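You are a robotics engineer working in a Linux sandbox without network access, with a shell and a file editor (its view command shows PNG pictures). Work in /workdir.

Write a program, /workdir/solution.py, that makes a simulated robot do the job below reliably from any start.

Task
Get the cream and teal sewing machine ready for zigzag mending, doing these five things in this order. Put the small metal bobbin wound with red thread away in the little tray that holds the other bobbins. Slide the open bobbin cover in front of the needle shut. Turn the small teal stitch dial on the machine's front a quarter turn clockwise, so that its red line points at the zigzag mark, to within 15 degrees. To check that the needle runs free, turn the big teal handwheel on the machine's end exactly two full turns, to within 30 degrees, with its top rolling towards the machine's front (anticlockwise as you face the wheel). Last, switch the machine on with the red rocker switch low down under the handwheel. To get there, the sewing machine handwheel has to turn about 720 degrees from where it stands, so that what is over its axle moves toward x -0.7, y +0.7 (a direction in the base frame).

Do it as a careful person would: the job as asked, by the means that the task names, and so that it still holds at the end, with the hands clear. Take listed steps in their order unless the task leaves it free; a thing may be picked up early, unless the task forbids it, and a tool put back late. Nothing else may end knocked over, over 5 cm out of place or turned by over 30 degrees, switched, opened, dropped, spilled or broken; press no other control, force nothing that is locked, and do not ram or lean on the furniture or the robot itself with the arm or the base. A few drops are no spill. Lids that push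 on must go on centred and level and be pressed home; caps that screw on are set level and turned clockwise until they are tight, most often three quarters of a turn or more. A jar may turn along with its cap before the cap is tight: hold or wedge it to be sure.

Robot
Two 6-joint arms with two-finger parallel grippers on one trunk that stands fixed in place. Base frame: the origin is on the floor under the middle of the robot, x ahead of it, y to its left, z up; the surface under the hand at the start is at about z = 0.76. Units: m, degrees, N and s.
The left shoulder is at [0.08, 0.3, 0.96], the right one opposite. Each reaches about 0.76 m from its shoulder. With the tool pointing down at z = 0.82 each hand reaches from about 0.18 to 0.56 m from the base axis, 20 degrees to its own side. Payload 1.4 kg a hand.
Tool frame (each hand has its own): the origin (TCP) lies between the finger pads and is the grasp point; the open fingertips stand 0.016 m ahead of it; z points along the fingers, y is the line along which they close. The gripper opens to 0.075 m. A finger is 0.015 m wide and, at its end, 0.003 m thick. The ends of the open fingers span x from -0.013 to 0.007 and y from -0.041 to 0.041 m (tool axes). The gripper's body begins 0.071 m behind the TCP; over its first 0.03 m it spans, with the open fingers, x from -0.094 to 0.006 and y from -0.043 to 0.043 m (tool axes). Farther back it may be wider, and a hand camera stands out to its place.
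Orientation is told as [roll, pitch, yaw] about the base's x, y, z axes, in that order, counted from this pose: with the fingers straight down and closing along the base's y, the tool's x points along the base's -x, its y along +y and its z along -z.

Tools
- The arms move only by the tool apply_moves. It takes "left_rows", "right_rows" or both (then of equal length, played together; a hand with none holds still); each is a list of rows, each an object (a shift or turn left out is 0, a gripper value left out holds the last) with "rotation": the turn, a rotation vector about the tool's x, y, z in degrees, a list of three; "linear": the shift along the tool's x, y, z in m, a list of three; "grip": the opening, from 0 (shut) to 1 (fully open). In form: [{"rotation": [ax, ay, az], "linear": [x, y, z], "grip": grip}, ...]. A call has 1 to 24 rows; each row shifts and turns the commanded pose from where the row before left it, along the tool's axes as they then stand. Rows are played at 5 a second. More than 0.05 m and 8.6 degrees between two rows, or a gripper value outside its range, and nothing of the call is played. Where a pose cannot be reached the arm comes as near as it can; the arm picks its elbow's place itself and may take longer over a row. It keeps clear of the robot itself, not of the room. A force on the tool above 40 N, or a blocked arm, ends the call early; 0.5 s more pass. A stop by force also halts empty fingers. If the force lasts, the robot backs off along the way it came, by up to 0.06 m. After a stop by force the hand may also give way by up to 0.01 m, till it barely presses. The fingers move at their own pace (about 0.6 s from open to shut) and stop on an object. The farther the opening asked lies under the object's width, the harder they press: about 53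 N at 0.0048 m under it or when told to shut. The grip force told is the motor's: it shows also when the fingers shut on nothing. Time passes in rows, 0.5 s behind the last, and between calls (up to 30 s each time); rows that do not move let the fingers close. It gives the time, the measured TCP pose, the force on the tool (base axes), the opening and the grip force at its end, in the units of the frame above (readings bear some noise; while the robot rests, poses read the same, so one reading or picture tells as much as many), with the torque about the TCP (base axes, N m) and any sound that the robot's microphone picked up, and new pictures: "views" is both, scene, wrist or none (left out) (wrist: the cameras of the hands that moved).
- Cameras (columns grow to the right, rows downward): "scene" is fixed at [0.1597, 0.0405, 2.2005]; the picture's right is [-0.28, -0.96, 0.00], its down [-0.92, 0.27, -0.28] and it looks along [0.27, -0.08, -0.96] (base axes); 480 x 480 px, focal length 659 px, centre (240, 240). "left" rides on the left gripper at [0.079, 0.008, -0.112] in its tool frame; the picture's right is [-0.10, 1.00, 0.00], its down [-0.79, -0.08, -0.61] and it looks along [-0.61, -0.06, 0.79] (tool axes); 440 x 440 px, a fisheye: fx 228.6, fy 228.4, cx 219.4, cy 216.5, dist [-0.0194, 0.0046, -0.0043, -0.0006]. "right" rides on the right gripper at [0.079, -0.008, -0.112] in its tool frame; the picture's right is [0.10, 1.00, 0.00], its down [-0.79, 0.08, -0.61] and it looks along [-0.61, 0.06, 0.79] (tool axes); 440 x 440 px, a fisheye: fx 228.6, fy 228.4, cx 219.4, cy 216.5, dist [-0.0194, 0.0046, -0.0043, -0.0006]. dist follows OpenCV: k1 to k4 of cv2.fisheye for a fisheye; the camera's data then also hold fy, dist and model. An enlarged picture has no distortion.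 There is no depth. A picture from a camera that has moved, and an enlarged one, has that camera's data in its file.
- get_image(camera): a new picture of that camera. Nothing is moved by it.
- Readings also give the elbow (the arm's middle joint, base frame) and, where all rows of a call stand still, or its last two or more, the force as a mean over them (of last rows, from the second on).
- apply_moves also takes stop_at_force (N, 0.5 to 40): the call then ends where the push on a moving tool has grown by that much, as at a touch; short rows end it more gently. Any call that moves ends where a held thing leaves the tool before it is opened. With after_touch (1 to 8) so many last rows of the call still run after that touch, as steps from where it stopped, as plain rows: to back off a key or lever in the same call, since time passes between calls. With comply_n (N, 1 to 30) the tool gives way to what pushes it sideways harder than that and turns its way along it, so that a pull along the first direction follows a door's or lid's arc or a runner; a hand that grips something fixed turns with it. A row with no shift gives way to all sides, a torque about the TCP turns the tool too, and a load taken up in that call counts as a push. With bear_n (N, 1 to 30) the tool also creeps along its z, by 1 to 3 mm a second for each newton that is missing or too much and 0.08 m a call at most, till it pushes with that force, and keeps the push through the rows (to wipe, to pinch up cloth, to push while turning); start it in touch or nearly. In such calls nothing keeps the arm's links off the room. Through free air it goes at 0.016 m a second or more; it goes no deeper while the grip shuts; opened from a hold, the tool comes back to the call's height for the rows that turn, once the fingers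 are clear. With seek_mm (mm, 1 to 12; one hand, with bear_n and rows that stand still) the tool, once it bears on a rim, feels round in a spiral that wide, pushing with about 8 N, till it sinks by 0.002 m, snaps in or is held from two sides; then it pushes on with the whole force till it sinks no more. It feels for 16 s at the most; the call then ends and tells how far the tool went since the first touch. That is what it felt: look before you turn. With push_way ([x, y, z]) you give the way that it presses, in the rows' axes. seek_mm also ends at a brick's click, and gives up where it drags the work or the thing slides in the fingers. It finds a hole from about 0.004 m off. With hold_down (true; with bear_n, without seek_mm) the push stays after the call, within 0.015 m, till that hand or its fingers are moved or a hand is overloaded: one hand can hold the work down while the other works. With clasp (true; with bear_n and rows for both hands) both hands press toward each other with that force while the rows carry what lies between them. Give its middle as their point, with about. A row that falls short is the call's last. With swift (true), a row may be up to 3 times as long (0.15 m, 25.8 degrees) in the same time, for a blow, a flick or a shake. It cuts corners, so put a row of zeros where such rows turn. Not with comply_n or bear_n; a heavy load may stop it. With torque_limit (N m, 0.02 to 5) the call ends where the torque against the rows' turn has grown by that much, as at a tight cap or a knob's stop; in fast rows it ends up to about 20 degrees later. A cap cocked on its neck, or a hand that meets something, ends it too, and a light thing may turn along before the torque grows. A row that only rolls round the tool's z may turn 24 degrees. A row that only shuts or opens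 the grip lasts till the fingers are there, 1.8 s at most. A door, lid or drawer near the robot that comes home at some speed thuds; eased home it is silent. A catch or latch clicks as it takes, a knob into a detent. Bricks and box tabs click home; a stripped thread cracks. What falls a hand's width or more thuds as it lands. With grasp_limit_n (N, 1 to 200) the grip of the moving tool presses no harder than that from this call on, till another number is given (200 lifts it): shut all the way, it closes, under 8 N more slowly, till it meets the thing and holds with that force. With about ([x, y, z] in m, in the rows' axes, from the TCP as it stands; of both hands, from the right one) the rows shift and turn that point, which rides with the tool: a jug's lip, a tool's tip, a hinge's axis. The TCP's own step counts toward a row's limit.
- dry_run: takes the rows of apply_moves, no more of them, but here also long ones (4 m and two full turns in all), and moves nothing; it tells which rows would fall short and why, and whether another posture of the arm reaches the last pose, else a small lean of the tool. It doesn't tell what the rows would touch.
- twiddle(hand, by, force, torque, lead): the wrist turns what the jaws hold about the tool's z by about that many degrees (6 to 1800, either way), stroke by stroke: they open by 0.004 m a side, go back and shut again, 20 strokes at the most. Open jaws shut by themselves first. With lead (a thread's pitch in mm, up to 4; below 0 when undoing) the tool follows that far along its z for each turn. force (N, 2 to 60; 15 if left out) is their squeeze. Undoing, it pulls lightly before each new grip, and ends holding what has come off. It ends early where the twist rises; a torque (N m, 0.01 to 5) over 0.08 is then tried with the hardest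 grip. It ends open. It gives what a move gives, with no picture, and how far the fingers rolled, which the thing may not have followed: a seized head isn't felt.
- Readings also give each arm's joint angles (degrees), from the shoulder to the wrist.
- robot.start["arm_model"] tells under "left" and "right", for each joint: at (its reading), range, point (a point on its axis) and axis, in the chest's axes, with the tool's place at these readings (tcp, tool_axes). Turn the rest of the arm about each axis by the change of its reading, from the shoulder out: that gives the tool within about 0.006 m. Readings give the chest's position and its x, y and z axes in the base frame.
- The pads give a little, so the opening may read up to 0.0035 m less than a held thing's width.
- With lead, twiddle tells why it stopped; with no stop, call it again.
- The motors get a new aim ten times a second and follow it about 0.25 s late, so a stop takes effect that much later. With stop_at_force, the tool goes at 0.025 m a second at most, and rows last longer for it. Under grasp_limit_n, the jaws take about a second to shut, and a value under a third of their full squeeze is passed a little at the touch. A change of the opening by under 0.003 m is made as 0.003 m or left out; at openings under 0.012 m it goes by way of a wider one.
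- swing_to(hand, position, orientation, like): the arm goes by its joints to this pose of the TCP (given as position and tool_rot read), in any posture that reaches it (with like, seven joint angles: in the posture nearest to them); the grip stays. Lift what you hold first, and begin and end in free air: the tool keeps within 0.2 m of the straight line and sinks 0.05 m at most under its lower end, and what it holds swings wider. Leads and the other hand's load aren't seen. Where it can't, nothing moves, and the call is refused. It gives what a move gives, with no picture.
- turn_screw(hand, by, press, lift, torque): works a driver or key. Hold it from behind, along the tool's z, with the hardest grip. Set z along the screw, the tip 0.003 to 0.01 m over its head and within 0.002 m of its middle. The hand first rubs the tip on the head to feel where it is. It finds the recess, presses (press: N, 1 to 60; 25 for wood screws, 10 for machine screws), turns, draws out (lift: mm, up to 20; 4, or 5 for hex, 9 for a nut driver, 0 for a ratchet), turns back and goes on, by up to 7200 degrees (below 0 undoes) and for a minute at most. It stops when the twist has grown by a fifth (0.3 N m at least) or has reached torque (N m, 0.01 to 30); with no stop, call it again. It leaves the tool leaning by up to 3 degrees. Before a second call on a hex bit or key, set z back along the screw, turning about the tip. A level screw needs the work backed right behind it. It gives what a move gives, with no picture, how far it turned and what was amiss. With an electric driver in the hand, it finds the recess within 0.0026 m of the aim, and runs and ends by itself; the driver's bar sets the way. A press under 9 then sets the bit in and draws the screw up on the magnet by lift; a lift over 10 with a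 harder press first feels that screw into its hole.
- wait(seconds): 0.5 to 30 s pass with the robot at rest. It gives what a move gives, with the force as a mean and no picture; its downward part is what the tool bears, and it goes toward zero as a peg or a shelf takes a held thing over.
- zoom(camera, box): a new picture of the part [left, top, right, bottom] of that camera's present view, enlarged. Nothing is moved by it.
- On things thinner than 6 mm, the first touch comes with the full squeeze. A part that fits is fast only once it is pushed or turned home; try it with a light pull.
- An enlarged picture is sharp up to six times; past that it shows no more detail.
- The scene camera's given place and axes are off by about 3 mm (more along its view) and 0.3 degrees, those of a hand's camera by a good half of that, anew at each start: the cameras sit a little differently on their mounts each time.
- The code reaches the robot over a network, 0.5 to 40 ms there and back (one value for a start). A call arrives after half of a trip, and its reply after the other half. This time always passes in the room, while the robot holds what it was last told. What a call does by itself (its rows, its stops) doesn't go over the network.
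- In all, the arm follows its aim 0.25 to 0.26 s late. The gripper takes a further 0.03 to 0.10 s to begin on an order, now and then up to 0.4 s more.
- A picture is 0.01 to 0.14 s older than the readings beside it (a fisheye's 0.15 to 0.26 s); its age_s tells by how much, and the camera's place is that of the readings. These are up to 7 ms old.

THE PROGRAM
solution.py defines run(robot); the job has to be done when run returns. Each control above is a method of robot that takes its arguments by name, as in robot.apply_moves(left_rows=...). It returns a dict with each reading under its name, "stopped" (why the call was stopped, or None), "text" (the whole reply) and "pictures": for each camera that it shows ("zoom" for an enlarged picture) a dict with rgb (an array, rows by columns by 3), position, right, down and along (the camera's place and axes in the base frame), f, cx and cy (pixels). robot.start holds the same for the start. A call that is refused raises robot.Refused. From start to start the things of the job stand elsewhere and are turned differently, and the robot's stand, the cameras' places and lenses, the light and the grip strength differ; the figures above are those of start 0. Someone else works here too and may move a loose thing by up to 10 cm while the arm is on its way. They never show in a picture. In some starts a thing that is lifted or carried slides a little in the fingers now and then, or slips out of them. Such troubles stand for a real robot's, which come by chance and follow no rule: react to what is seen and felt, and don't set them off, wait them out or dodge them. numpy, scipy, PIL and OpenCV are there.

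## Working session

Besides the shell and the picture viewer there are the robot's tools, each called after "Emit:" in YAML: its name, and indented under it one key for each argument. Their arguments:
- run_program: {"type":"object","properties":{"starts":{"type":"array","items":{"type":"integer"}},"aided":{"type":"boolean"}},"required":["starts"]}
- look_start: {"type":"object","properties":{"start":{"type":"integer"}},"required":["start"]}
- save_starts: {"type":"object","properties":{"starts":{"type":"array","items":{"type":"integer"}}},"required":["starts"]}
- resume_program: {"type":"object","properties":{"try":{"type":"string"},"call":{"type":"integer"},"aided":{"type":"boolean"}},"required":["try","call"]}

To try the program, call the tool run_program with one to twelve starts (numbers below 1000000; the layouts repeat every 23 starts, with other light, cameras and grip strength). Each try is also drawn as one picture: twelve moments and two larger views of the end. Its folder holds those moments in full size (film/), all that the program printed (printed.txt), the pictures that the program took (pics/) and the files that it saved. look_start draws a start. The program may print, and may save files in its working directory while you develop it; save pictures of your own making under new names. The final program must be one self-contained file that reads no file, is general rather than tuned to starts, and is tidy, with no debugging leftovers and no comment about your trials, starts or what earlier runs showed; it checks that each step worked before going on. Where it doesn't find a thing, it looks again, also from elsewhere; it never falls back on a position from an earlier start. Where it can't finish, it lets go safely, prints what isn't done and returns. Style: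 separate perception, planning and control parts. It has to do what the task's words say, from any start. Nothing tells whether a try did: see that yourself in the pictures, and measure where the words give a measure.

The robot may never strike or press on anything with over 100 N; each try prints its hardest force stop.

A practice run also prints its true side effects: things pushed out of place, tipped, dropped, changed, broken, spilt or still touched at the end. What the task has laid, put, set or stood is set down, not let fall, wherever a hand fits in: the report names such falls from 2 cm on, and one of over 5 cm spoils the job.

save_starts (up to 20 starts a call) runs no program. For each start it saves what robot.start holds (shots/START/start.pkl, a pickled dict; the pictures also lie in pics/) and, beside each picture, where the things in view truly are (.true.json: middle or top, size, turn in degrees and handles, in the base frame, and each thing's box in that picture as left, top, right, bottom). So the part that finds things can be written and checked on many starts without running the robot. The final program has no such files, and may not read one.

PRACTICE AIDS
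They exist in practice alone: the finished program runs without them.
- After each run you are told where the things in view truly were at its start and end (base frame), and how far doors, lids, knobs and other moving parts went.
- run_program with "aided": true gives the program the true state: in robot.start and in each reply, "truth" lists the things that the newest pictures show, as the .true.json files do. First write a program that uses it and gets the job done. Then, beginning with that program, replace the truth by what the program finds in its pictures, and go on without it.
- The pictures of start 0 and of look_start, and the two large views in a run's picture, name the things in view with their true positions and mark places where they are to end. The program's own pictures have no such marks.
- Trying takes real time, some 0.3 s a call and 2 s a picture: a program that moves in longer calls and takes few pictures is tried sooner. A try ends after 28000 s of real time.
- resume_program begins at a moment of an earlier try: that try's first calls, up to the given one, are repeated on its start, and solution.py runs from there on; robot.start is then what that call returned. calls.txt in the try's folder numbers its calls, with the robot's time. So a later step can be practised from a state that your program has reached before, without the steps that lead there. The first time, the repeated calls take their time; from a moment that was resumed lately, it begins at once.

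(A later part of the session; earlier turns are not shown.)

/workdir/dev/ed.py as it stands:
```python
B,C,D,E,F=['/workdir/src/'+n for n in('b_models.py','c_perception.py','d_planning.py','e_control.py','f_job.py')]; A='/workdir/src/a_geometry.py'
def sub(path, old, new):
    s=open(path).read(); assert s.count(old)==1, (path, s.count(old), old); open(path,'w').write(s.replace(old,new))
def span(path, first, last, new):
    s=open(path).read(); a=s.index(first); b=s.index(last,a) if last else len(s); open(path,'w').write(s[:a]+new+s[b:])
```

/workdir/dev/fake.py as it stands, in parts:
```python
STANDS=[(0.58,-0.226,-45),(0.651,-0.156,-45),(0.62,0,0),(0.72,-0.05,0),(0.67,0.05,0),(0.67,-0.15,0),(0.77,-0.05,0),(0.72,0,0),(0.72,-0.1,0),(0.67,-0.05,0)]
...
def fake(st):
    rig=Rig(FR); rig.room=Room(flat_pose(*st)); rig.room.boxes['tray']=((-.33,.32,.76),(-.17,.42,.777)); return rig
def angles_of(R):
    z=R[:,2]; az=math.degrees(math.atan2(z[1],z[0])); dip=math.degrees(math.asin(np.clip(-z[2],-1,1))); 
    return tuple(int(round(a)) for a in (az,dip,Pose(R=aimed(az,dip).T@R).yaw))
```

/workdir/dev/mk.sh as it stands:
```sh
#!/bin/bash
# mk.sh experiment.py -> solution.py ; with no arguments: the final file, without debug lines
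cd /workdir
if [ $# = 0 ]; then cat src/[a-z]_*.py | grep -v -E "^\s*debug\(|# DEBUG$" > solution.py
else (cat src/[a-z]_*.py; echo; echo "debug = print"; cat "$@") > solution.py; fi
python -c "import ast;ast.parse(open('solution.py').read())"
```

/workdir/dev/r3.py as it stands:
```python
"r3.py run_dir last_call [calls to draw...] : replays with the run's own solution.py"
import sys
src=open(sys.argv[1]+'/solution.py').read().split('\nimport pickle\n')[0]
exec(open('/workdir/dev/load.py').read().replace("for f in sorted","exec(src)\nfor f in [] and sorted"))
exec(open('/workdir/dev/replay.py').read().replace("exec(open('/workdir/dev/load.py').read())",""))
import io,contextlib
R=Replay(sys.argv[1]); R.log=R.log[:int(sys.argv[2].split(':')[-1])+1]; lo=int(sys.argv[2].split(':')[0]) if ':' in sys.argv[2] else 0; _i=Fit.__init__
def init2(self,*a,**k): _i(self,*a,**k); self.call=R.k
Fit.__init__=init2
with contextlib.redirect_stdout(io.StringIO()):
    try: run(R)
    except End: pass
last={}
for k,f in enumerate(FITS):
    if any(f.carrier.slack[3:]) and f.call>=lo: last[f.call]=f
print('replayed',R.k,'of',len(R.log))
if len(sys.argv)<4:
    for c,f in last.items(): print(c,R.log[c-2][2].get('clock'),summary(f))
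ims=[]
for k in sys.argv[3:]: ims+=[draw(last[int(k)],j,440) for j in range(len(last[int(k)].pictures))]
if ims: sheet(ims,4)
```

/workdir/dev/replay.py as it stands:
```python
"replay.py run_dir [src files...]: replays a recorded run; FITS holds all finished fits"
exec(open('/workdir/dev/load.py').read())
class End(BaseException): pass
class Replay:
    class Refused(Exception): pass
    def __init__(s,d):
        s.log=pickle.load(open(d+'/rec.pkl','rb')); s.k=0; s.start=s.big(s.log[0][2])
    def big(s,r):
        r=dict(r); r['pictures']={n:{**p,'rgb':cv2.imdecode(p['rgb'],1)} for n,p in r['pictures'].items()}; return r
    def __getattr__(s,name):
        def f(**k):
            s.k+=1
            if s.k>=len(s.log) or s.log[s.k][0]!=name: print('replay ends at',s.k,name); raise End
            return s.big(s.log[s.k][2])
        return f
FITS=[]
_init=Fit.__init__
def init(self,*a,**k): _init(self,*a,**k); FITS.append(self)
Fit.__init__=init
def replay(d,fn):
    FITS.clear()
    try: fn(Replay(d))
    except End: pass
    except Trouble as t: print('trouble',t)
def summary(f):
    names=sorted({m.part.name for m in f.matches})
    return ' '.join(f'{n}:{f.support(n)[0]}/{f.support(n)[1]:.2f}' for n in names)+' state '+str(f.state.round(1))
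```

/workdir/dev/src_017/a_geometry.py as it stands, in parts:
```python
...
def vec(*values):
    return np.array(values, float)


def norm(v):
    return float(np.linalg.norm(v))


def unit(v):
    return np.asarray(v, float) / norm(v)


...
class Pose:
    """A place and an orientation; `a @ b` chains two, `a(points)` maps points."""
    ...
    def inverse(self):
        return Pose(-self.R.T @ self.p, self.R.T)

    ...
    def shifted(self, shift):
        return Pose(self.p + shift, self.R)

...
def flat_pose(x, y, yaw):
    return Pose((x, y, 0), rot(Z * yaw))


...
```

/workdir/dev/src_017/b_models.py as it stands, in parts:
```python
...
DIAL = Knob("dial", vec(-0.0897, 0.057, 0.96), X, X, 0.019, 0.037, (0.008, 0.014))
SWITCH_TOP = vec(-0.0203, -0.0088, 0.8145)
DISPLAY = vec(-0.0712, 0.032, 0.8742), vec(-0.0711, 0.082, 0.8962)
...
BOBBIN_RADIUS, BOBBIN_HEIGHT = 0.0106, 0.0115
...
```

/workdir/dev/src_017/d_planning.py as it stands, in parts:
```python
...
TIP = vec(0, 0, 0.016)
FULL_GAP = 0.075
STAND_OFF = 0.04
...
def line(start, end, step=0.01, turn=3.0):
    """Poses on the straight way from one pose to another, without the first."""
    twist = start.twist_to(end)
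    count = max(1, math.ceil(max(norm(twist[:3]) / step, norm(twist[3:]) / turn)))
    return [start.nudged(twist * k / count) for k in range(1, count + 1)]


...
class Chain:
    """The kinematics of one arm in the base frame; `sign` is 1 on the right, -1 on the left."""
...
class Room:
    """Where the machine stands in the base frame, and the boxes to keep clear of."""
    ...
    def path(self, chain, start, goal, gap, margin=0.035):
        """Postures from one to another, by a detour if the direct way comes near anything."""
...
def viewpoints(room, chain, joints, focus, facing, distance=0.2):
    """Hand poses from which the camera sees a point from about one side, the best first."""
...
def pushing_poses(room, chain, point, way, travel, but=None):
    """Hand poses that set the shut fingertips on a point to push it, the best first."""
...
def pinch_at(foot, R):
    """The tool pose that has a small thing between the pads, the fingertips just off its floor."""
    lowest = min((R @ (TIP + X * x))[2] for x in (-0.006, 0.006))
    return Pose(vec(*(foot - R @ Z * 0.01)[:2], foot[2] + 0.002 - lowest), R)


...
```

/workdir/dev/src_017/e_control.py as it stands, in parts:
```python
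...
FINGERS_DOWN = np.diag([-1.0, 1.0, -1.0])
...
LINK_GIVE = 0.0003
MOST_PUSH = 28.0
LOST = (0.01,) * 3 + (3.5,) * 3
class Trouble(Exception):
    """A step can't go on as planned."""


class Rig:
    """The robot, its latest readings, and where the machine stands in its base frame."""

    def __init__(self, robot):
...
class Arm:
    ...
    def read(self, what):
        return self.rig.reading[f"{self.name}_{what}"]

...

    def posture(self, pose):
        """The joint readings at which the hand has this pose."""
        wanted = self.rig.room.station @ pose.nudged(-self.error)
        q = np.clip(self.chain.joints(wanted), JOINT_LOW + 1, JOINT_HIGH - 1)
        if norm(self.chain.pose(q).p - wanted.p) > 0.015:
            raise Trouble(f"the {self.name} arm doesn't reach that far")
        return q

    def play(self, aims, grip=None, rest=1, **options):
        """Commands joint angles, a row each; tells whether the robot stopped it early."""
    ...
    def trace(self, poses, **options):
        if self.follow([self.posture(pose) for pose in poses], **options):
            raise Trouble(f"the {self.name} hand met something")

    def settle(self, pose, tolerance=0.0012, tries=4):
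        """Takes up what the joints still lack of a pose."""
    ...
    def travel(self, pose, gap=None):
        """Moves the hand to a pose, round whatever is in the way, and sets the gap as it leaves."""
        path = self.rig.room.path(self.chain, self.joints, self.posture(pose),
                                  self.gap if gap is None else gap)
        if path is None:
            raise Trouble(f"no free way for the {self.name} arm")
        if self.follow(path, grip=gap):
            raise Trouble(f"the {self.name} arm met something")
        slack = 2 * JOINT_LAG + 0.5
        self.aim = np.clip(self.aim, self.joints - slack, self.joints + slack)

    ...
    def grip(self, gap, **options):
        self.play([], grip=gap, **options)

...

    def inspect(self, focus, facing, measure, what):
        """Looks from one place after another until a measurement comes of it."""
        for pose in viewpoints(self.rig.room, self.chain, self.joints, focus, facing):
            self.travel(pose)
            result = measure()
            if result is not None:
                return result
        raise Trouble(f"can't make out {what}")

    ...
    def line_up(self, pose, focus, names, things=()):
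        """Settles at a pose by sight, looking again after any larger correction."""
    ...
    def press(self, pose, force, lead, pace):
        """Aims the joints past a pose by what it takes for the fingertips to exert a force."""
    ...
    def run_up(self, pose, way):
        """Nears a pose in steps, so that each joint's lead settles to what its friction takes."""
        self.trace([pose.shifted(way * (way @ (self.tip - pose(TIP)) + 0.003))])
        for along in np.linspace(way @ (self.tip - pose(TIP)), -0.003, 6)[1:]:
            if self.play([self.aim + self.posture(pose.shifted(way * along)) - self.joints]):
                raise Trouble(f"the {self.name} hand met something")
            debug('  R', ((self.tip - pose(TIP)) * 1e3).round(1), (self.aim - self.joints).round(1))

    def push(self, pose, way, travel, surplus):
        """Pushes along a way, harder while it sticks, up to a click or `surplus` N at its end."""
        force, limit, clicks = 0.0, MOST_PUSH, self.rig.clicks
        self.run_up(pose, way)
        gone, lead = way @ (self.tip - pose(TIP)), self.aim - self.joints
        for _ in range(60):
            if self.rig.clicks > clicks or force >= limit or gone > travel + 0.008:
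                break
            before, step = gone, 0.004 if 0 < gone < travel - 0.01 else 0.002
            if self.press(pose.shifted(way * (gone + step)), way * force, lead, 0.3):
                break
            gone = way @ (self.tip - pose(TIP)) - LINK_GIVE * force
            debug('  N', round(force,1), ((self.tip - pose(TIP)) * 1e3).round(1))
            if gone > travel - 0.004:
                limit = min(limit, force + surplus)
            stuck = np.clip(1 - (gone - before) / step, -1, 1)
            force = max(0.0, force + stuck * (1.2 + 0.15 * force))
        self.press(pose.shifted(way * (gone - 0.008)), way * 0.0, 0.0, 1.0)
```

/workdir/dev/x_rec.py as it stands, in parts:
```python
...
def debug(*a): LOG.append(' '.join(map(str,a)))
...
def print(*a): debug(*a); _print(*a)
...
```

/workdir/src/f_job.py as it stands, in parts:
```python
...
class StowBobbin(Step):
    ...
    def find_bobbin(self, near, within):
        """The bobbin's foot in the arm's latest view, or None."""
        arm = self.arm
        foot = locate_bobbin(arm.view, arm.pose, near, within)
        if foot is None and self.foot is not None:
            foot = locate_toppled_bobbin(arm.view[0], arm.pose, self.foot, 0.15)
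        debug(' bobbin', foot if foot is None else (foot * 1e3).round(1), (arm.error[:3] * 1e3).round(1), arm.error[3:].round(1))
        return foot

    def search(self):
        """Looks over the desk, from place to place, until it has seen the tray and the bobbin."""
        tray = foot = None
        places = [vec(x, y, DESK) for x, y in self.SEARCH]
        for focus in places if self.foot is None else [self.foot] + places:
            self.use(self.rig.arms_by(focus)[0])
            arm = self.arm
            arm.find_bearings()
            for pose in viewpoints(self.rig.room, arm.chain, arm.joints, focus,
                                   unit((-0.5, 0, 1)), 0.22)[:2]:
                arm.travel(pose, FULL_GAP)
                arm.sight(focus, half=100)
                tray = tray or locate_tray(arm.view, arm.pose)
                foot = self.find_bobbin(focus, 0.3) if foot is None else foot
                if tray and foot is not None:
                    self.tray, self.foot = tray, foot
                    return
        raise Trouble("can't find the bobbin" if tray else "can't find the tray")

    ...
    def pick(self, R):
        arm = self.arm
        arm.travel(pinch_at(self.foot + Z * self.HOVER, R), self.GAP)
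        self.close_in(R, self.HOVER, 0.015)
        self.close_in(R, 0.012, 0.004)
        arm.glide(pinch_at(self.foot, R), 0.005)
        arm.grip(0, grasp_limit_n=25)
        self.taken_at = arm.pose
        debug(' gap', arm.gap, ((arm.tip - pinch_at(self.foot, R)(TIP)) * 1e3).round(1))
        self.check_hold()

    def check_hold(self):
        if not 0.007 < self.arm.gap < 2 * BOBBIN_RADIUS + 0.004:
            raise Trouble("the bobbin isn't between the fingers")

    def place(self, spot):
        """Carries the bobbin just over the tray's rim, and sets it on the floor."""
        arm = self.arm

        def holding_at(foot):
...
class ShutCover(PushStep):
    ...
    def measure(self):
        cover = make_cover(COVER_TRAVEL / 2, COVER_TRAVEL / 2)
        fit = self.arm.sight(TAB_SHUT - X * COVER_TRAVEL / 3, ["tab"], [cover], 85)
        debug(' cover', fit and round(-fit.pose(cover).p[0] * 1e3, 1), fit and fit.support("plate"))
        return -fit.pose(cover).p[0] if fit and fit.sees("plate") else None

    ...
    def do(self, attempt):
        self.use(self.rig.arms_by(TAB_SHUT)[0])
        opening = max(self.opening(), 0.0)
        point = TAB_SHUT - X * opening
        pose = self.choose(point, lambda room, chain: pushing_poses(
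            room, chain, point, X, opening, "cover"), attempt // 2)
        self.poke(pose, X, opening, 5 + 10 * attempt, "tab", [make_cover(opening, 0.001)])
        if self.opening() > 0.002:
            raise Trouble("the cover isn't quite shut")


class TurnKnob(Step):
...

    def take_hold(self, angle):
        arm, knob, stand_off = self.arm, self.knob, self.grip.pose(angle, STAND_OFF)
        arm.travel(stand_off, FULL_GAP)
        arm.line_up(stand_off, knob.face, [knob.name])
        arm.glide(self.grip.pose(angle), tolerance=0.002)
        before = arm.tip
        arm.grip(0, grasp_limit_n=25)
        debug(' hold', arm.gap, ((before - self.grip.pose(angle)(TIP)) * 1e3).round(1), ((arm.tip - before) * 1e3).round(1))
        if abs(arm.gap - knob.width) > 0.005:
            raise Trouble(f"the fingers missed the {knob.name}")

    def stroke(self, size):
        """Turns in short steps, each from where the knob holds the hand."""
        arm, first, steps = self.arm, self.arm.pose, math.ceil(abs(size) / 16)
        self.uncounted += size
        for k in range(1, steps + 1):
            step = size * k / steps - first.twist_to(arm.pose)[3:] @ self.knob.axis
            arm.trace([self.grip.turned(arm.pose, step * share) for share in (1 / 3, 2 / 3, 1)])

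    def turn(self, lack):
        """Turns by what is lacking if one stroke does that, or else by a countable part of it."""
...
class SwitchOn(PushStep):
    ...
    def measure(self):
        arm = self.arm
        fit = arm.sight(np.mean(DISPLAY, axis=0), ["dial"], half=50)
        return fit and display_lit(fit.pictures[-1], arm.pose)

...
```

```bash
cd /workdir && cat dev/load.py; cat > dev/t_calls.py <<'EOF'
"t_calls.py run_dir lo:hi arm [x,y,yaw] : readings per call in the machine frame"
import sys,pickle
exec(open('/workdir/dev/load.py').read())
log=pickle.load(open(sys.argv[1]+'/rec.pkl','rb')); lo,hi=map(int,sys.argv[2].split(':')); a=sys.argv[3]
st=flat_pose(*eval(sys.argv[4]))
for k in range(lo,hi+1):
    n,kw,r=log[k]
    if n!='apply_moves': print(k,n); continue
    R=Rotation.from_euler('xyz',r[a+'_tool_rot'],degrees=True).as_matrix()@FINGERS_DOWN
    p=st.inverse@Pose(r[a+'_position'],R)
    print(k,len(kw.get(a+'_rows',[])),r['clock'],(p(TIP)*1e3).round(1),r[a+'_finger_gap'],(st.R.T@r[a+'_wrist_force']).round(0),np.round(r[a+'_joint angles'],0),r.get('heard'),r['stopped'] and 'STOP')
EOF
python dev/t_calls.py runs/017_start43 196:245 right "(0.62,0,0)"; python dev/r3.py runs/017_start43 196:245
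```

```text
import glob,pickle,json,sys,time
debug=print
for f in sorted(glob.glob('/workdir/src/[a-z]_*.py')): exec(compile(open(f).read(),f,'exec'))
from PIL import Image
np.set_printoptions(precision=4,suppress=True,linewidth=160)
def true_station(T):
    w=[t for t in T if 'handwheel' in t['name']][0]
    ym=unit(-np.array(w['axis']));xm=np.cross(ym,[0,0,1])
    return Pose(np.array(w['pivot'])*[1,1,0],np.array([xm,ym,[0,0,1]]).T)
def draw(fit,k,size=480):
    pic=fit.pictures[k]; z=size/pic.size; im=cv2.resize(pic.rgb*(.75+.25*pic.free[...,None]),(size,size),interpolation=cv2.INTER_CUBIC).clip(0,255).astype(np.uint8)
    for m in fit._outlines(pic):
        for u in m.pixels*z: cv2.circle(im,(int(u[0]*8-4),int(u[1]*8-4)),8,(255,0,255),-1,cv2.LINE_AA,3)
    return im
def sheet(ims,cols,out='view/a.png'):
    ims=list(ims)
    while len(ims)%cols: ims.append(ims[0]*0)
    Image.fromarray(np.vstack([np.hstack(ims[i:i+cols]) for i in range(0,len(ims),cols)])).save(out)
196 2 264.7 [ 12.4 -35.7 992.1] 0.075 [-0.  0. -2.] [ 10.  52.   0.  57.  14.  19. -59.] None None
197 get_image
198 zoom
199 2 265.9 [ 12.7 -35.1 999. ] 0.075 [ 2. -1.  1.] [ 10.  52.   0.  55.  17.  20. -60.] None None
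200 2 266.8 [ 13.2 -35.1 998.8] 0.075 [-1. -1.  1.] [ 10.  52.   0.  55.  16.  20. -61.] None None
201 2 267.8 [ 12.4 -34.5 994.2] 0.075 [ 0. -1.  1.] [ 10.  52.   0.  55.  16.  20. -61.] None None
202 5 269.3 [ 12.4  -7.7 996.1] 0.075 [-16.  -8.  -1.] [ 13.  54.   0.  53.  14.  22. -55.] None None
203 2 270.2 [ 11.   10.5 996.2] 0.0748 [ 2. -2.  2.] [ 15.  53.   0.  54.  11.  24. -55.] None None
204 2 271.2 [ 12.2   6.4 994.4] 0.075 [-6. -1.  1.] [ 14.  54.   0.  52.  13.  23. -56.] None None
205 1 272.1 [ 12.2   6.5 994.7] 0.0713 [2. 1. 1.] [ 14.  54.   0.  52.  12.  23. -55.] None None
206 4 273.4 [ 12.4   8.  997.5] 0.0713 [ 7.  2. -1.] [ 15.  49.   0.  66.  -2.  25. -65.] None None
207 4 274.8 [  12.6    8.5 1000.1] 0.0713 [ 3.  1. -2.] [ 16.  46.   0.  75. -16.  27. -74.] None None
208 4 276.1 [  13.1    8.2 1001.5] 0.0714 [-1.  0. -0.] [ 16.  46.   0.  82. -29.  28. -84.] None None
209 4 277.4 [  12.6    8.1 1004. ] 0.0714 [0. 0. 2.] [ 16.  48.   0.  85. -40.  28. -94.] None None
210 4 278.8 [  12.8    6.6 1006.3] 0.0714 [-4. -2.  1.] [  16.   52.    0.   86.  -50.   28. -104.] None None
211 1 279.5 [  12.6    6.4 1007.1] 0.075 [-2. -1.  2.] [  16.   52.    0.   86.  -50.   28. -105.] None None
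212 5 281.0 [  13.1  -32.7 1010.1] 0.075 [ 9.  3. -2.] [  11.   50.    0.   89.  -52.   24. -104.] None None
213 20 285.6 [  12.1  -37.8 1000.5] 0.075 [-8. -2. -1.] [ 10.  52.   0.  55.  18.  19. -61.] None None
214 get_image
215 zoom
216 2 286.8 [ 12.5 -36.7 998.3] 0.075 [-1. -0.  1.] [ 10.  52.   0.  55.  17.  19. -60.] None None
217 2 287.7 [ 12.2 -35.9 988.4] 0.075 [-4. -1.  0.] [ 10.  52.   0.  57.  14.  19. -60.] None None
218 2 288.6 [ 12.1 -36.2 990.8] 0.075 [-10.  -1.  -2.] [ 10.  53.   0.  54.  18.  19. -61.] None None
219 2 289.6 [ 13.5 -35.8 991.5] 0.075 [ 5. -1. -1.] [ 10.  53.   0.  55.  16.  19. -61.] None None
220 2 290.5 [ 12.6 -35.8 990.7] 0.075 [7. 1. 1.] [ 10.  52.   0.  55.  16.  19. -61.] None None
221 get_image
222 zoom
223 2 291.8 [ 10.  -36.6 989.2] 0.075 [-0. -1. -2.] [ 10.  52.   0.  55.  18.  19. -61.] None None
224 2 292.7 [ 12.9 -33.7 995.7] 0.075 [ 8. -1.  0.] [ 10.  52.   0.  56.  15.  20. -60.] None None
225 2 293.6 [ 12.7 -35.4 994. ] 0.075 [-2.  0. -1.] [ 10.  52.   0.  56.  16.  20. -60.] None None
226 2 294.6 [ 12.3 -35.7 994.4] 0.075 [-5.  0. -1.] [ 10.  52.   0.  56.  16.  20. -61.] None None
227 2 295.5 [ 12.6 -35.1 997.2] 0.075 [-5. -0. -1.] [ 10.  52.   0.  55.  17.  20. -61.] None None
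228 6 297.2 [ 13.2  -9.1 997.4] 0.075 [-9. -6. -2.] [ 13.  53.   0.  53.  14.  22. -55.] None None
229 2 298.6 [  9.9   9.7 992.8] 0.075 [ 1.  0. -0.] [ 15.  54.   0.  54.  11.  24. -54.] None STOP
230 1 299.3 [  9.9   9.6 992.8] 0.075 [-0.  0. -0.] [ 15.  54.   0.  54.  11.  24. -54.] None None
231 5 300.8 [ 11.3 -30.4 988.5] 0.075 [ 6.  1. -0.] [ 11.  52.   0.  56.  16.  21. -59.] None None
232 8 303.4 [ -17.1  -60.9 1022.2] 0.075 [ 6.  0. -0.] [ 11.  32.   0.  82.   8.  31. -76.] None None
233 get_image
234 zoom
235 9 306.1 [ 13.9 -39.6 995.6] 0.075 [-7.  0. -2.] [ 10.  53.   0.  52.  20.  19. -63.] None None
236 get_image
237 zoom
238 2 307.4 [ 12.5 -36.8 987.4] 0.075 [14.  1. -0.] [ 10.  52.   0.  56.  15.  20. -60.] None None
239 2 308.3 [ 13.1 -38.1 988.6] 0.075 [-1.  0. -3.] [ 10.  52.   0.  56.  15.  20. -60.] None None
240 2 309.5 [ 13.3 -39.7 993.5] 0.075 [-1.  0. -0.] [ 10.  52.   0.  55.  18.  20. -61.] None None
241 2 310.5 [ 12.8 -37.  993.7] 0.075 [8. 1. 1.] [ 10.  52.   0.  55.  17.  20. -61.] None None
242 2 311.4 [ 13.6 -38.1 991. ] 0.075 [-1.  0.  2.] [ 10.  52.   0.  56.  15.  20. -60.] None None
243 5 312.9 [ 12.3   2.7 991.7] 0.075 [-8. -2. -0.] [ 14.  54.   0.  55.  10.  23. -54.] None None
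244 1 313.9 [ 12.2   2.6 991.8] 0.071 [-8. -2. -1.] [ 14.  54.   0.  55.  10.  23. -54.] None None
245 4 315.2 [ 14.2   2.3 995.1] 0.071 [4. 1. 0.] [ 14.  49.   0.  68.  -6.  25. -64.] None None
replayed 246 of 246
198 264.7 bed:3/0.60 dial:8/0.89 switch:15/1.00 wheel:58/0.91 state [ 0.2 -0.2 -0.7  0.7  0.4 -0.2]
215 285.6 dial:7/0.78 switch:11/1.00 wheel:65/0.93 state [-0.1  0.1  0.8 -0.4 -0.3 -0.1]
222 290.5 bed:3/0.43 dial:8/0.89 switch:15/1.00 wheel:59/0.89 state [ 0.2 -0.3 -0.6  0.4  0.3  0.1]
234 303.4 bed:13/0.81 dial:32/0.89 ring:17/0.65 switch:21/0.95 wheel:89/0.93 state [-0.4  1.3 -0.2  0.  -0.1 -0.1]
237 306.1 bed:3/0.50 dial:8/1.00 switch:13/1.00 wheel:60/0.91 state [ 0.1 -0.6  0.4 -0.   0.   0.3]
```

```bash
cd /workdir && cat > /tmp/e1.py <<'EOF'
exec(open('/workdir/dev/ed.py').read())
# reach and viewpoints
sub(E,'''    """A step can't go on as planned."""
''','''    """A step can't go on as planned."""


class NoWay(Trouble):
    """An arm can't get to a pose, and hasn't moved."""
''')
sub(E,'''    def posture(self, pose):
        """The joint readings at which the hand has this pose."""''','''    def posture(self, pose, within=0.015):
        """The joint readings at which the hand has this pose."""''')
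sub(E,'''        if norm(self.chain.pose(q).p - wanted.p) > 0.015:
            raise Trouble(f"the {self.name} arm doesn't reach that far")''','''        if norm(self.chain.pose(q).p - wanted.p) > within:
            raise NoWay(f"the {self.name} arm doesn't reach that far")''')
sub(E,'''        path = self.rig.room.path(self.chain, self.joints, self.posture(pose),
                                  self.gap if gap is None else gap)
        if path is None:
            raise Trouble(f"no free way for the {self.name} arm")''','''        path = self.rig.room.path(self.chain, self.joints, self.posture(pose, 0.04),
                                  self.gap if gap is None else gap)
        if path is None:
            raise NoWay(f"no free way for the {self.name} arm")''')
sub(E,'''    def inspect(self, focus, facing, measure, what):
        """Looks from one place after another until a measurement comes of it."""
        for pose in viewpoints(self.rig.room, self.chain, self.joints, focus, facing):
            self.travel(pose)
            result = measure()
''','''    def tour(self, focus, facing, distance=0.2, gap=None):
        """Yields at one viewpoint after another, leaving out those that it can't get to."""
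        for pose in viewpoints(self.rig.room, self.chain, self.joints, focus, facing, distance):
            with contextlib.suppress(NoWay):
                self.travel(pose, gap)
                yield pose

    def inspect(self, focus, facing, measure, what):
        """Looks from one place after another until a measurement comes of it."""
        for _ in self.tour(focus, facing):
            result = measure()
''')
sub(F,'''            for pose in viewpoints(self.rig.room, arm.chain, arm.joints, focus,
                                   unit((-0.5, 0, 1)), 0.22)[:2]:
                arm.travel(pose, FULL_GAP)
                arm.sight''','''            for _ in itertools.islice(arm.tour(focus, unit((-0.5, 0, 1)), 0.22, FULL_GAP), 2):
                arm.sight''')
# pushing
span(E,'    def push(self, pose, way',None,'''    def slide_in(self, pose, way, depth):
        """Covers the last `depth` to a pose without forcing; tells whether it got there."""
        self.run_up(pose.shifted(-way * depth), way)
        lead = self.aim - self.joints
        stopped = self.play([self.posture(step) + lead for step in line(self.pose, pose, 0.004)])
        debug('  S', ((self.tip - pose(TIP)) * 1e3).round(1))
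        return not stopped and way @ (pose(TIP) - self.tip) < 0.007

    def push(self, pose, way, travel, surplus):
        """Pushes along a way, harder while it sticks, up to a click or `surplus` N at its end."""
        force, limit, clicks = 0.0, MOST_PUSH, self.rig.clicks
        self.run_up(pose, way)
        gone, lead = way @ (self.tip - pose(TIP)), self.aim - self.joints
        for _ in range(60):
            before, step = gone, 0.004 if 0 < gone < travel - 0.01 else 0.002
            stopped = self.press(pose.shifted(way * (gone + step)), way * force, lead, 0.3)
            gone = way @ (self.tip - pose(TIP)) - LINK_GIVE * force
            debug('  N', round(force,1), ((self.tip - pose(TIP)) * 1e3).round(1))
            if stopped or self.rig.clicks > clicks or force >= limit or gone > travel + 0.008:
                break
            if gone > travel - 0.004:
                limit = min(limit, 1.25 * force + surplus)
            stuck = np.clip(1 - (gone - before) / step, -1, 1)
            force = np.clip(force + stuck * (1.2 + 0.15 * force), 0.0, limit)
        self.press(pose.shifted(way * (gone - 0.008)), way * 0.0, 0.0, 1.0)
''')
sub(F,'opening, 5 + 10 * attempt, "tab"','opening, 2 + 6 * attempt, "tab"')
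span(F,'    def take_hold(self, angle):','    def stroke(self','''    def take_hold(self, angle):
        """Slides the open fingers over the knob, anew if one catches on its edge, and shuts."""
        arm, knob = self.arm, self.knob
        hold, stand_off = self.grip.pose(angle), self.grip.pose(angle, STAND_OFF)
        arm.travel(stand_off, FULL_GAP)
        for _ in range(4):
            arm.line_up(stand_off, knob.face, [knob.name])
            if arm.slide_in(hold, knob.inward, knob.height - 0.005):
                break
            arm.trace(line(arm.pose, stand_off))
        else:
            raise Trouble(f"the fingers catch on the {knob.name}")
        arm.settle(hold, 0.002)
        before = arm.tip  # DEBUG
        arm.grip(0, grasp_limit_n=25)
        debug(' hold', arm.gap, ((before - hold(TIP)) * 1e3).round(1), ((arm.tip - before) * 1e3).round(1))
        if abs(arm.gap - knob.width) > 0.005:
            raise Trouble(f"the fingers missed the {knob.name}")

''')
# bobbin: what is held
sub(F,'''        self.taken_at = arm.pose
        debug(' gap', arm.gap, ((arm.tip - pinch_at(self.foot, R)(TIP)) * 1e3).round(1))
        self.check_hold()

    def check_hold(self):
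        if not 0.007 < self.arm.gap < 2 * BOBBIN_RADIUS + 0.004:
            raise Trouble("the bobbin isn't between the fingers")
''','''        debug(' gap', arm.gap, ((arm.tip - pinch_at(self.foot, R)(TIP)) * 1e3).round(1))
        self.check_hold()
        self.taken_at = arm.pose

    def holds(self):
        return 0.007 < self.arm.gap < 2 * BOBBIN_RADIUS + 0.004

    def check_hold(self):
        if not self.holds():
            raise Trouble("the bobbin isn't between the fingers")
''')
sub(F,'''        arm = self.arm
        if self.taken_at and arm.gap > 0.007:
''','''        """Sets the bobbin back where it was taken from, if it is still held, and opens."""
        arm = self.arm
        if self.taken_at:
            arm.grip(0, rest=5)
        if self.taken_at and self.holds():
''')
EOF
python /tmp/e1.py && cat dev/t_push.py; sed -n 1,200p runs/017_start43/log.txt | sed -n 68,106p
```

```text
exec(open('/workdir/dev/load.py').read()); exec(open('dev/fake.py').read())
for st in STANDS:
    room=Room(flat_pose(*st)); out=[]
    for ch,P,way,tr,but in((Chain(-1),TAB_SHUT-X*.042,X,.042,'cover'),(Chain(1),SWITCH_TOP,Y,0,None)):
        L=pushing_poses(room,ch,P,way,tr,but)
        p=L[0]; S=[*push_approach(p,way),p,p.shifted(way*(tr+.004))]; Q=[ch.joints(room.station@s) for s in S]
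        out.append((len(L),angles_of(p.R),[round(room.clearance(ch,q,0,False,but)*1e3) for q in Q],round(min(map(joint_margin,Q))),round(min(q[2] for q in Q))))
    print(st,*out)
 348   R [  0.5 -14.1   0.8] [ 0.1  0.4 -0.2  0.2  0.8 -0. ]
 349   R [ -0.4 -11.1  -0.3] [ 0.1  0.4 -0.2 -0.   0.5 -0. ]
 350   R [-0.4 -9.3 -0.2] [ 0.1  0.5 -0.3 -0.2  0.5 -0. ]
 351   R [-1.  -4.4  0.3] [-0.1  0.6 -0.4 -0.2  0.4 -0. ]
 352   R [ 0.4 -3.5  0.5] [-0.1  0.7 -0.4 -0.2  0.2  0. ]
 353   N 0.0 [-0.2 -1.4 -0.9]
 354   N 0.0 [ 0.5 -0.3 -0.1]
 355   N 0.6 [ 0.8  0.  -0.2]
 356   N 1.7 [ 1.   0.3 -0.6]
 357   N 3.2 [ 1.4  1.1 -1. ]
 358   N 4.6 [ 1.2  1.7 -0.9]
 359   N 6.3 [ 1.4  2.2 -1. ]
 360   N 8.4 [ 1.2  3.4 -0.8]
 361   N 10.1 [ 1.2  4.3 -0.6]
 362   N 12.4 [ 1.4  5.2 -0.6]
 363   N 15.1 [ 1.   6.5 -0.2]
 364   N 17.7 [0.9 7.7 0.5]
 365   N 20.7 [0.6 9.1 0.5]
 366   N 24.0 [ 0.6 10.4  0.9]
 376 display [0. 0. 0.] 1.0
 376 Trying to switch the machine on: the display stays dark.
 382 display [0.     0.     0.0006] 1.0
 403   R [ -1.1 -16.   -2. ] [-0.   0.6 -0.8  0.   0.   0. ]
 404   R [ -0.2 -12.1   0.9] [ 0.   0.6 -0.7  0.   0.4  0.1]
 405   R [  0.5 -10.1   0.4] [ 0.1  0.6 -0.7  0.   0.5  0.1]
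 406   R [ 1.1 -5.1  0.4] [ 0.1  0.4 -0.5  0.2  0.5  0.1]
 407   R [-0.3 -2.7 -0.7] [ 0.1  0.4 -0.7  0.5  0.5  0. ]
 408   N 0.0 [ 0.6 -1.   0.5]
 409   N 0.2 [0.8 1.4 1.5]
 410   N 0.0 [1.3 1.4 1.3]
 411   N 1.1 [1.2 2.1 1.5]
 412   N 2.3 [1.6 2.6 0.6]
 413   N 3.7 [1.8 3.3 0.5]
 414   N 5.2 [1.5 4.1 0.8]
 415   N 6.8 [1.9 4.7 0.7]
 416 HEARD 416 click
 416   N 9.0 [2.  7.2 1.9]
 426 display [0.2024 0.2895 0.3509] 1.0
 426 done switch the machine on 542.2
```

```bash
cd /workdir && grep -n "NoWay\|slide_in\|def holds" src/*.py && cat dev/fake.py && python dev/t_push.py
```

```text
src/e_control.py:18:class NoWay(Trouble):
src/e_control.py:99:            raise NoWay(f"the {self.name} arm doesn't reach that far")
src/e_control.py:155:            raise NoWay(f"no free way for the {self.name} arm")
src/e_control.py:202:            with contextlib.suppress(NoWay):
src/e_control.py:251:    def slide_in(self, pose, way, depth):
src/f_job.py:131:    def holds(self):
src/f_job.py:250:            if arm.slide_in(hold, knob.inward, knob.height - 0.005):
STANDS=[(0.58,-0.226,-45),(0.651,-0.156,-45),(0.62,0,0),(0.72,-0.05,0),(0.67,0.05,0),(0.67,-0.15,0),(0.77,-0.05,0),(0.72,0,0),(0.72,-0.1,0),(0.67,-0.05,0)]
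class FR:
    start=pickle.load(open('shots/0/start.pkl','rb'))
def fake(st):
    rig=Rig(FR); rig.room=Room(flat_pose(*st)); rig.room.boxes['tray']=((-.33,.32,.76),(-.17,.42,.777)); return rig
def angles_of(R):
    z=R[:,2]; az=math.degrees(math.atan2(z[1],z[0])); dip=math.degrees(math.asin(np.clip(-z[2],-1,1))); 
    return tuple(int(round(a)) for a in (az,dip,Pose(R=aimed(az,dip).T@R).yaw))
(0.58, -0.226, -45) (4, (0, 5, 75), [52, 22, 22, 22], 27, 70) (4, (45, 25, 30), [17, 18, 19, 19], 36, 130)
(0.651, -0.156, -45) (4, (10, 10, 90), [60, 30, 30, 30], 21, 38) (4, (45, 25, 30), [17, 18, 19, 19], 49, 106)
(0.62, 0, 0) (4, (-5, 20, -60), [69, 39, 39, 27], 12, 144) (4, (45, 25, 30), [17, 18, 19, 19], 60, 93)
(0.72, -0.05, 0) (4, (5, 15, 60), [56, 26, 26, 26], 14, 122) (3, (45, 25, 30), [17, 18, 19, 19], 41, 57)
(0.67, 0.05, 0) (4, (-5, 15, -60), [56, 26, 26, 26], 13, 129) (4, (45, 25, 30), [17, 18, 19, 19], 50, 66)
(0.67, -0.15, 0) (4, (5, 15, 60), [56, 26, 26, 26], 16, 127) (4, (45, 25, 30), [17, 18, 19, 19], 46, 84)
(0.77, -0.05, 0) (4, (5, 10, 75), [59, 29, 29, 29], 11, 109) (2, (30, 25, 30), [19, 11, 11, 11], 19, 35)
(0.72, 0, 0) (4, (0, 15, -60), [57, 27, 27, 27], 14, 122) (4, (45, 25, 30), [17, 18, 19, 19], 32, 48)
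(0.72, -0.1, 0) (4, (0, 15, 60), [57, 27, 27, 27], 16, 121) (4, (45, 25, 30), [17, 18, 19, 19], 45, 61)
(0.67, -0.05, 0) (4, (0, 20, -60), [69, 39, 39, 33], 15, 136) (4, (45, 25, 30), [17, 18, 19, 19], 56, 80)
```

```bash
cd /workdir && cat > /tmp/t.py <<'EOF'
exec(open('/workdir/dev/load.py').read()); exec(open('dev/fake.py').read())
for st in STANDS[:3]+STANDS[6:7]:
    room=Room(flat_pose(*st))
    for p in pushing_poses(room,Chain(1),SWITCH_TOP,Y,0):
        print(st,angles_of(p.R),'x',p.R[:,0],'corners',(p(TIP+X*.006)*1e3).round(1),(p(TIP-X*.006)*1e3).round(1))
EOF
python /tmp/t.py; for r in runs/016_* runs/017_*; do echo $r; grep -B1 -A1 "click" $r/log.txt | tail -3; done
```

```text
(0.58, -0.226, -45) (45, 25, 30) x [-0.6124  0.0948 -0.7849] corners [-22.2  -8.5 812. ] [-14.9  -9.6 821.4]
(0.58, -0.226, -45) (55, 40, 45) x [-0.8399  0.0333 -0.5417] corners [-24.5  -8.6 811.8] [-14.4  -9.  818.3]
(0.58, -0.226, -45) (60, 50, 60) x [-0.9415  0.1013 -0.3214] corners [-23.1  -8.5 813.5] [-11.8  -9.7 817.4]
(0.58, -0.226, -45) (40, 35, 45) x [-0.7652  0.281  -0.5792] corners [-20.3  -8.8 814.5] [-11.1 -12.2 821.5]
(0.651, -0.156, -45) (45, 25, 30) x [-0.6124  0.0948 -0.7849] corners [-22.2  -8.5 812. ] [-14.9  -9.6 821.4]
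(0.651, -0.156, -45) (55, 40, 45) x [-0.8399  0.0333 -0.5417] corners [-24.5  -8.6 811.8] [-14.4  -9.  818.3]
(0.651, -0.156, -45) (60, 50, 60) x [-0.9415  0.1013 -0.3214] corners [-23.1  -8.5 813.5] [-11.8  -9.7 817.4]
(0.651, -0.156, -45) (60, 30, -105) x [ 0.9012 -0.3709  0.2241] corners [ -9.5 -13.3 817.2] [-20.3  -8.8 814.5]
(0.62, 0, 0) (45, 25, 30) x [-0.6124  0.0948 -0.7849] corners [-22.2  -8.5 812. ] [-14.9  -9.6 821.4]
(0.62, 0, 0) (55, 40, 45) x [-0.8399  0.0333 -0.5417] corners [-24.5  -8.6 811.8] [-14.4  -9.  818.3]
(0.62, 0, 0) (60, 50, 60) x [-0.9415  0.1013 -0.3214] corners [-23.1  -8.5 813.5] [-11.8  -9.7 817.4]
(0.62, 0, 0) (40, 35, 45) x [-0.7652  0.281  -0.5792] corners [-20.3  -8.8 814.5] [-11.1 -12.2 821.5]
(0.77, -0.05, 0) (30, 25, 30) x [-0.567   0.25   -0.7849] corners [-20.3  -8.8 814.5] [-13.5 -11.8 823.9]
(0.77, -0.05, 0) (35, 25, 15) x [-0.4828 -0.0221 -0.8754] corners [-23.5  -8.9 808.7] [-17.7  -8.7 819.2]
runs/016_start25
runs/016_start26
runs/016_start32
runs/017_start23
runs/017_start28
 367   N 11.1 [-1.4  3.3 -0.9]
 368 HEARD 368 click
 368   N 14.0 [-1.4  4.8  0.6]
runs/017_start30
 397   N 14.9 [-0.6 12.  -0.8]
 398 HEARD 398 click
 398   N 16.9 [-0.3 14.1  0.1]
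runs/017_start31
 410   N 19.0 [-0.4  8.   0.1]
 411 HEARD 411 click
 411   N 21.9 [ 0.4 10.3  0.9]
runs/017_start35
 505   N 10.6 [0.8 9.2 0.7]
 506 HEARD 506 click
 506   N 11.9 [ 0.2 11.8  1.3]
runs/017_start43
 415   N 6.8 [1.9 4.7 0.7]
 416 HEARD 416 click
 416   N 9.0 [2.  7.2 1.9]grep: runs/016_start25/log.txt: No such file or directory
grep: runs/016_start26/log.txt: No such file or directory
grep: runs/016_start32/log.txt: No such file or directory
```

```bash
cd /workdir && cat > /tmp/e2.py <<'EOF'
exec(open('/workdir/dev/ed.py').read())
sub(B,'SWITCH_TOP = vec(-0.0203, -0.0088, 0.8145)','SWITCH_TOP = vec(-0.0203, -0.009, 0.817)')
sub(E,'MOST_PUSH = 28.0','MOST_PUSH = 30.0')
EOF
python /tmp/e2.py && python dev/t_push.py | cut -c1-200 | head -8 && dev/mk.sh dev/x_rec.py && rm -rf dev/src_018 && cp -r src dev/src_018
```

```text
(0.58, -0.226, -45) (4, (0, 5, 75), [52, 22, 22, 22], 27, 70) (4, (45, 25, 30), [19, 19, 21, 21], 36, 130)
(0.651, -0.156, -45) (4, (10, 10, 90), [60, 30, 30, 30], 21, 38) (4, (45, 25, 30), [19, 19, 21, 21], 50, 106)
(0.62, 0, 0) (4, (-5, 20, -60), [69, 39, 39, 27], 12, 144) (4, (45, 25, 30), [19, 19, 21, 21], 60, 93)
(0.72, -0.05, 0) (4, (5, 15, 60), [56, 26, 26, 26], 14, 122) (4, (45, 25, 30), [19, 19, 21, 21], 41, 57)
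(0.67, 0.05, 0) (4, (-5, 15, -60), [56, 26, 26, 26], 13, 129) (4, (45, 25, 30), [19, 19, 21, 21], 50, 66)
(0.67, -0.15, 0) (4, (5, 15, 60), [56, 26, 26, 26], 16, 127) (4, (45, 25, 30), [19, 19, 21, 21], 46, 84)
(0.77, -0.05, 0) (4, (5, 10, 75), [59, 29, 29, 29], 11, 109) (4, (40, 20, 30), [20, 16, 13, 10], 15, 31)
(0.72, 0, 0) (4, (0, 15, -60), [57, 27, 27, 27], 14, 122) (4, (45, 25, 30), [19, 19, 21, 21], 32, 48)
```

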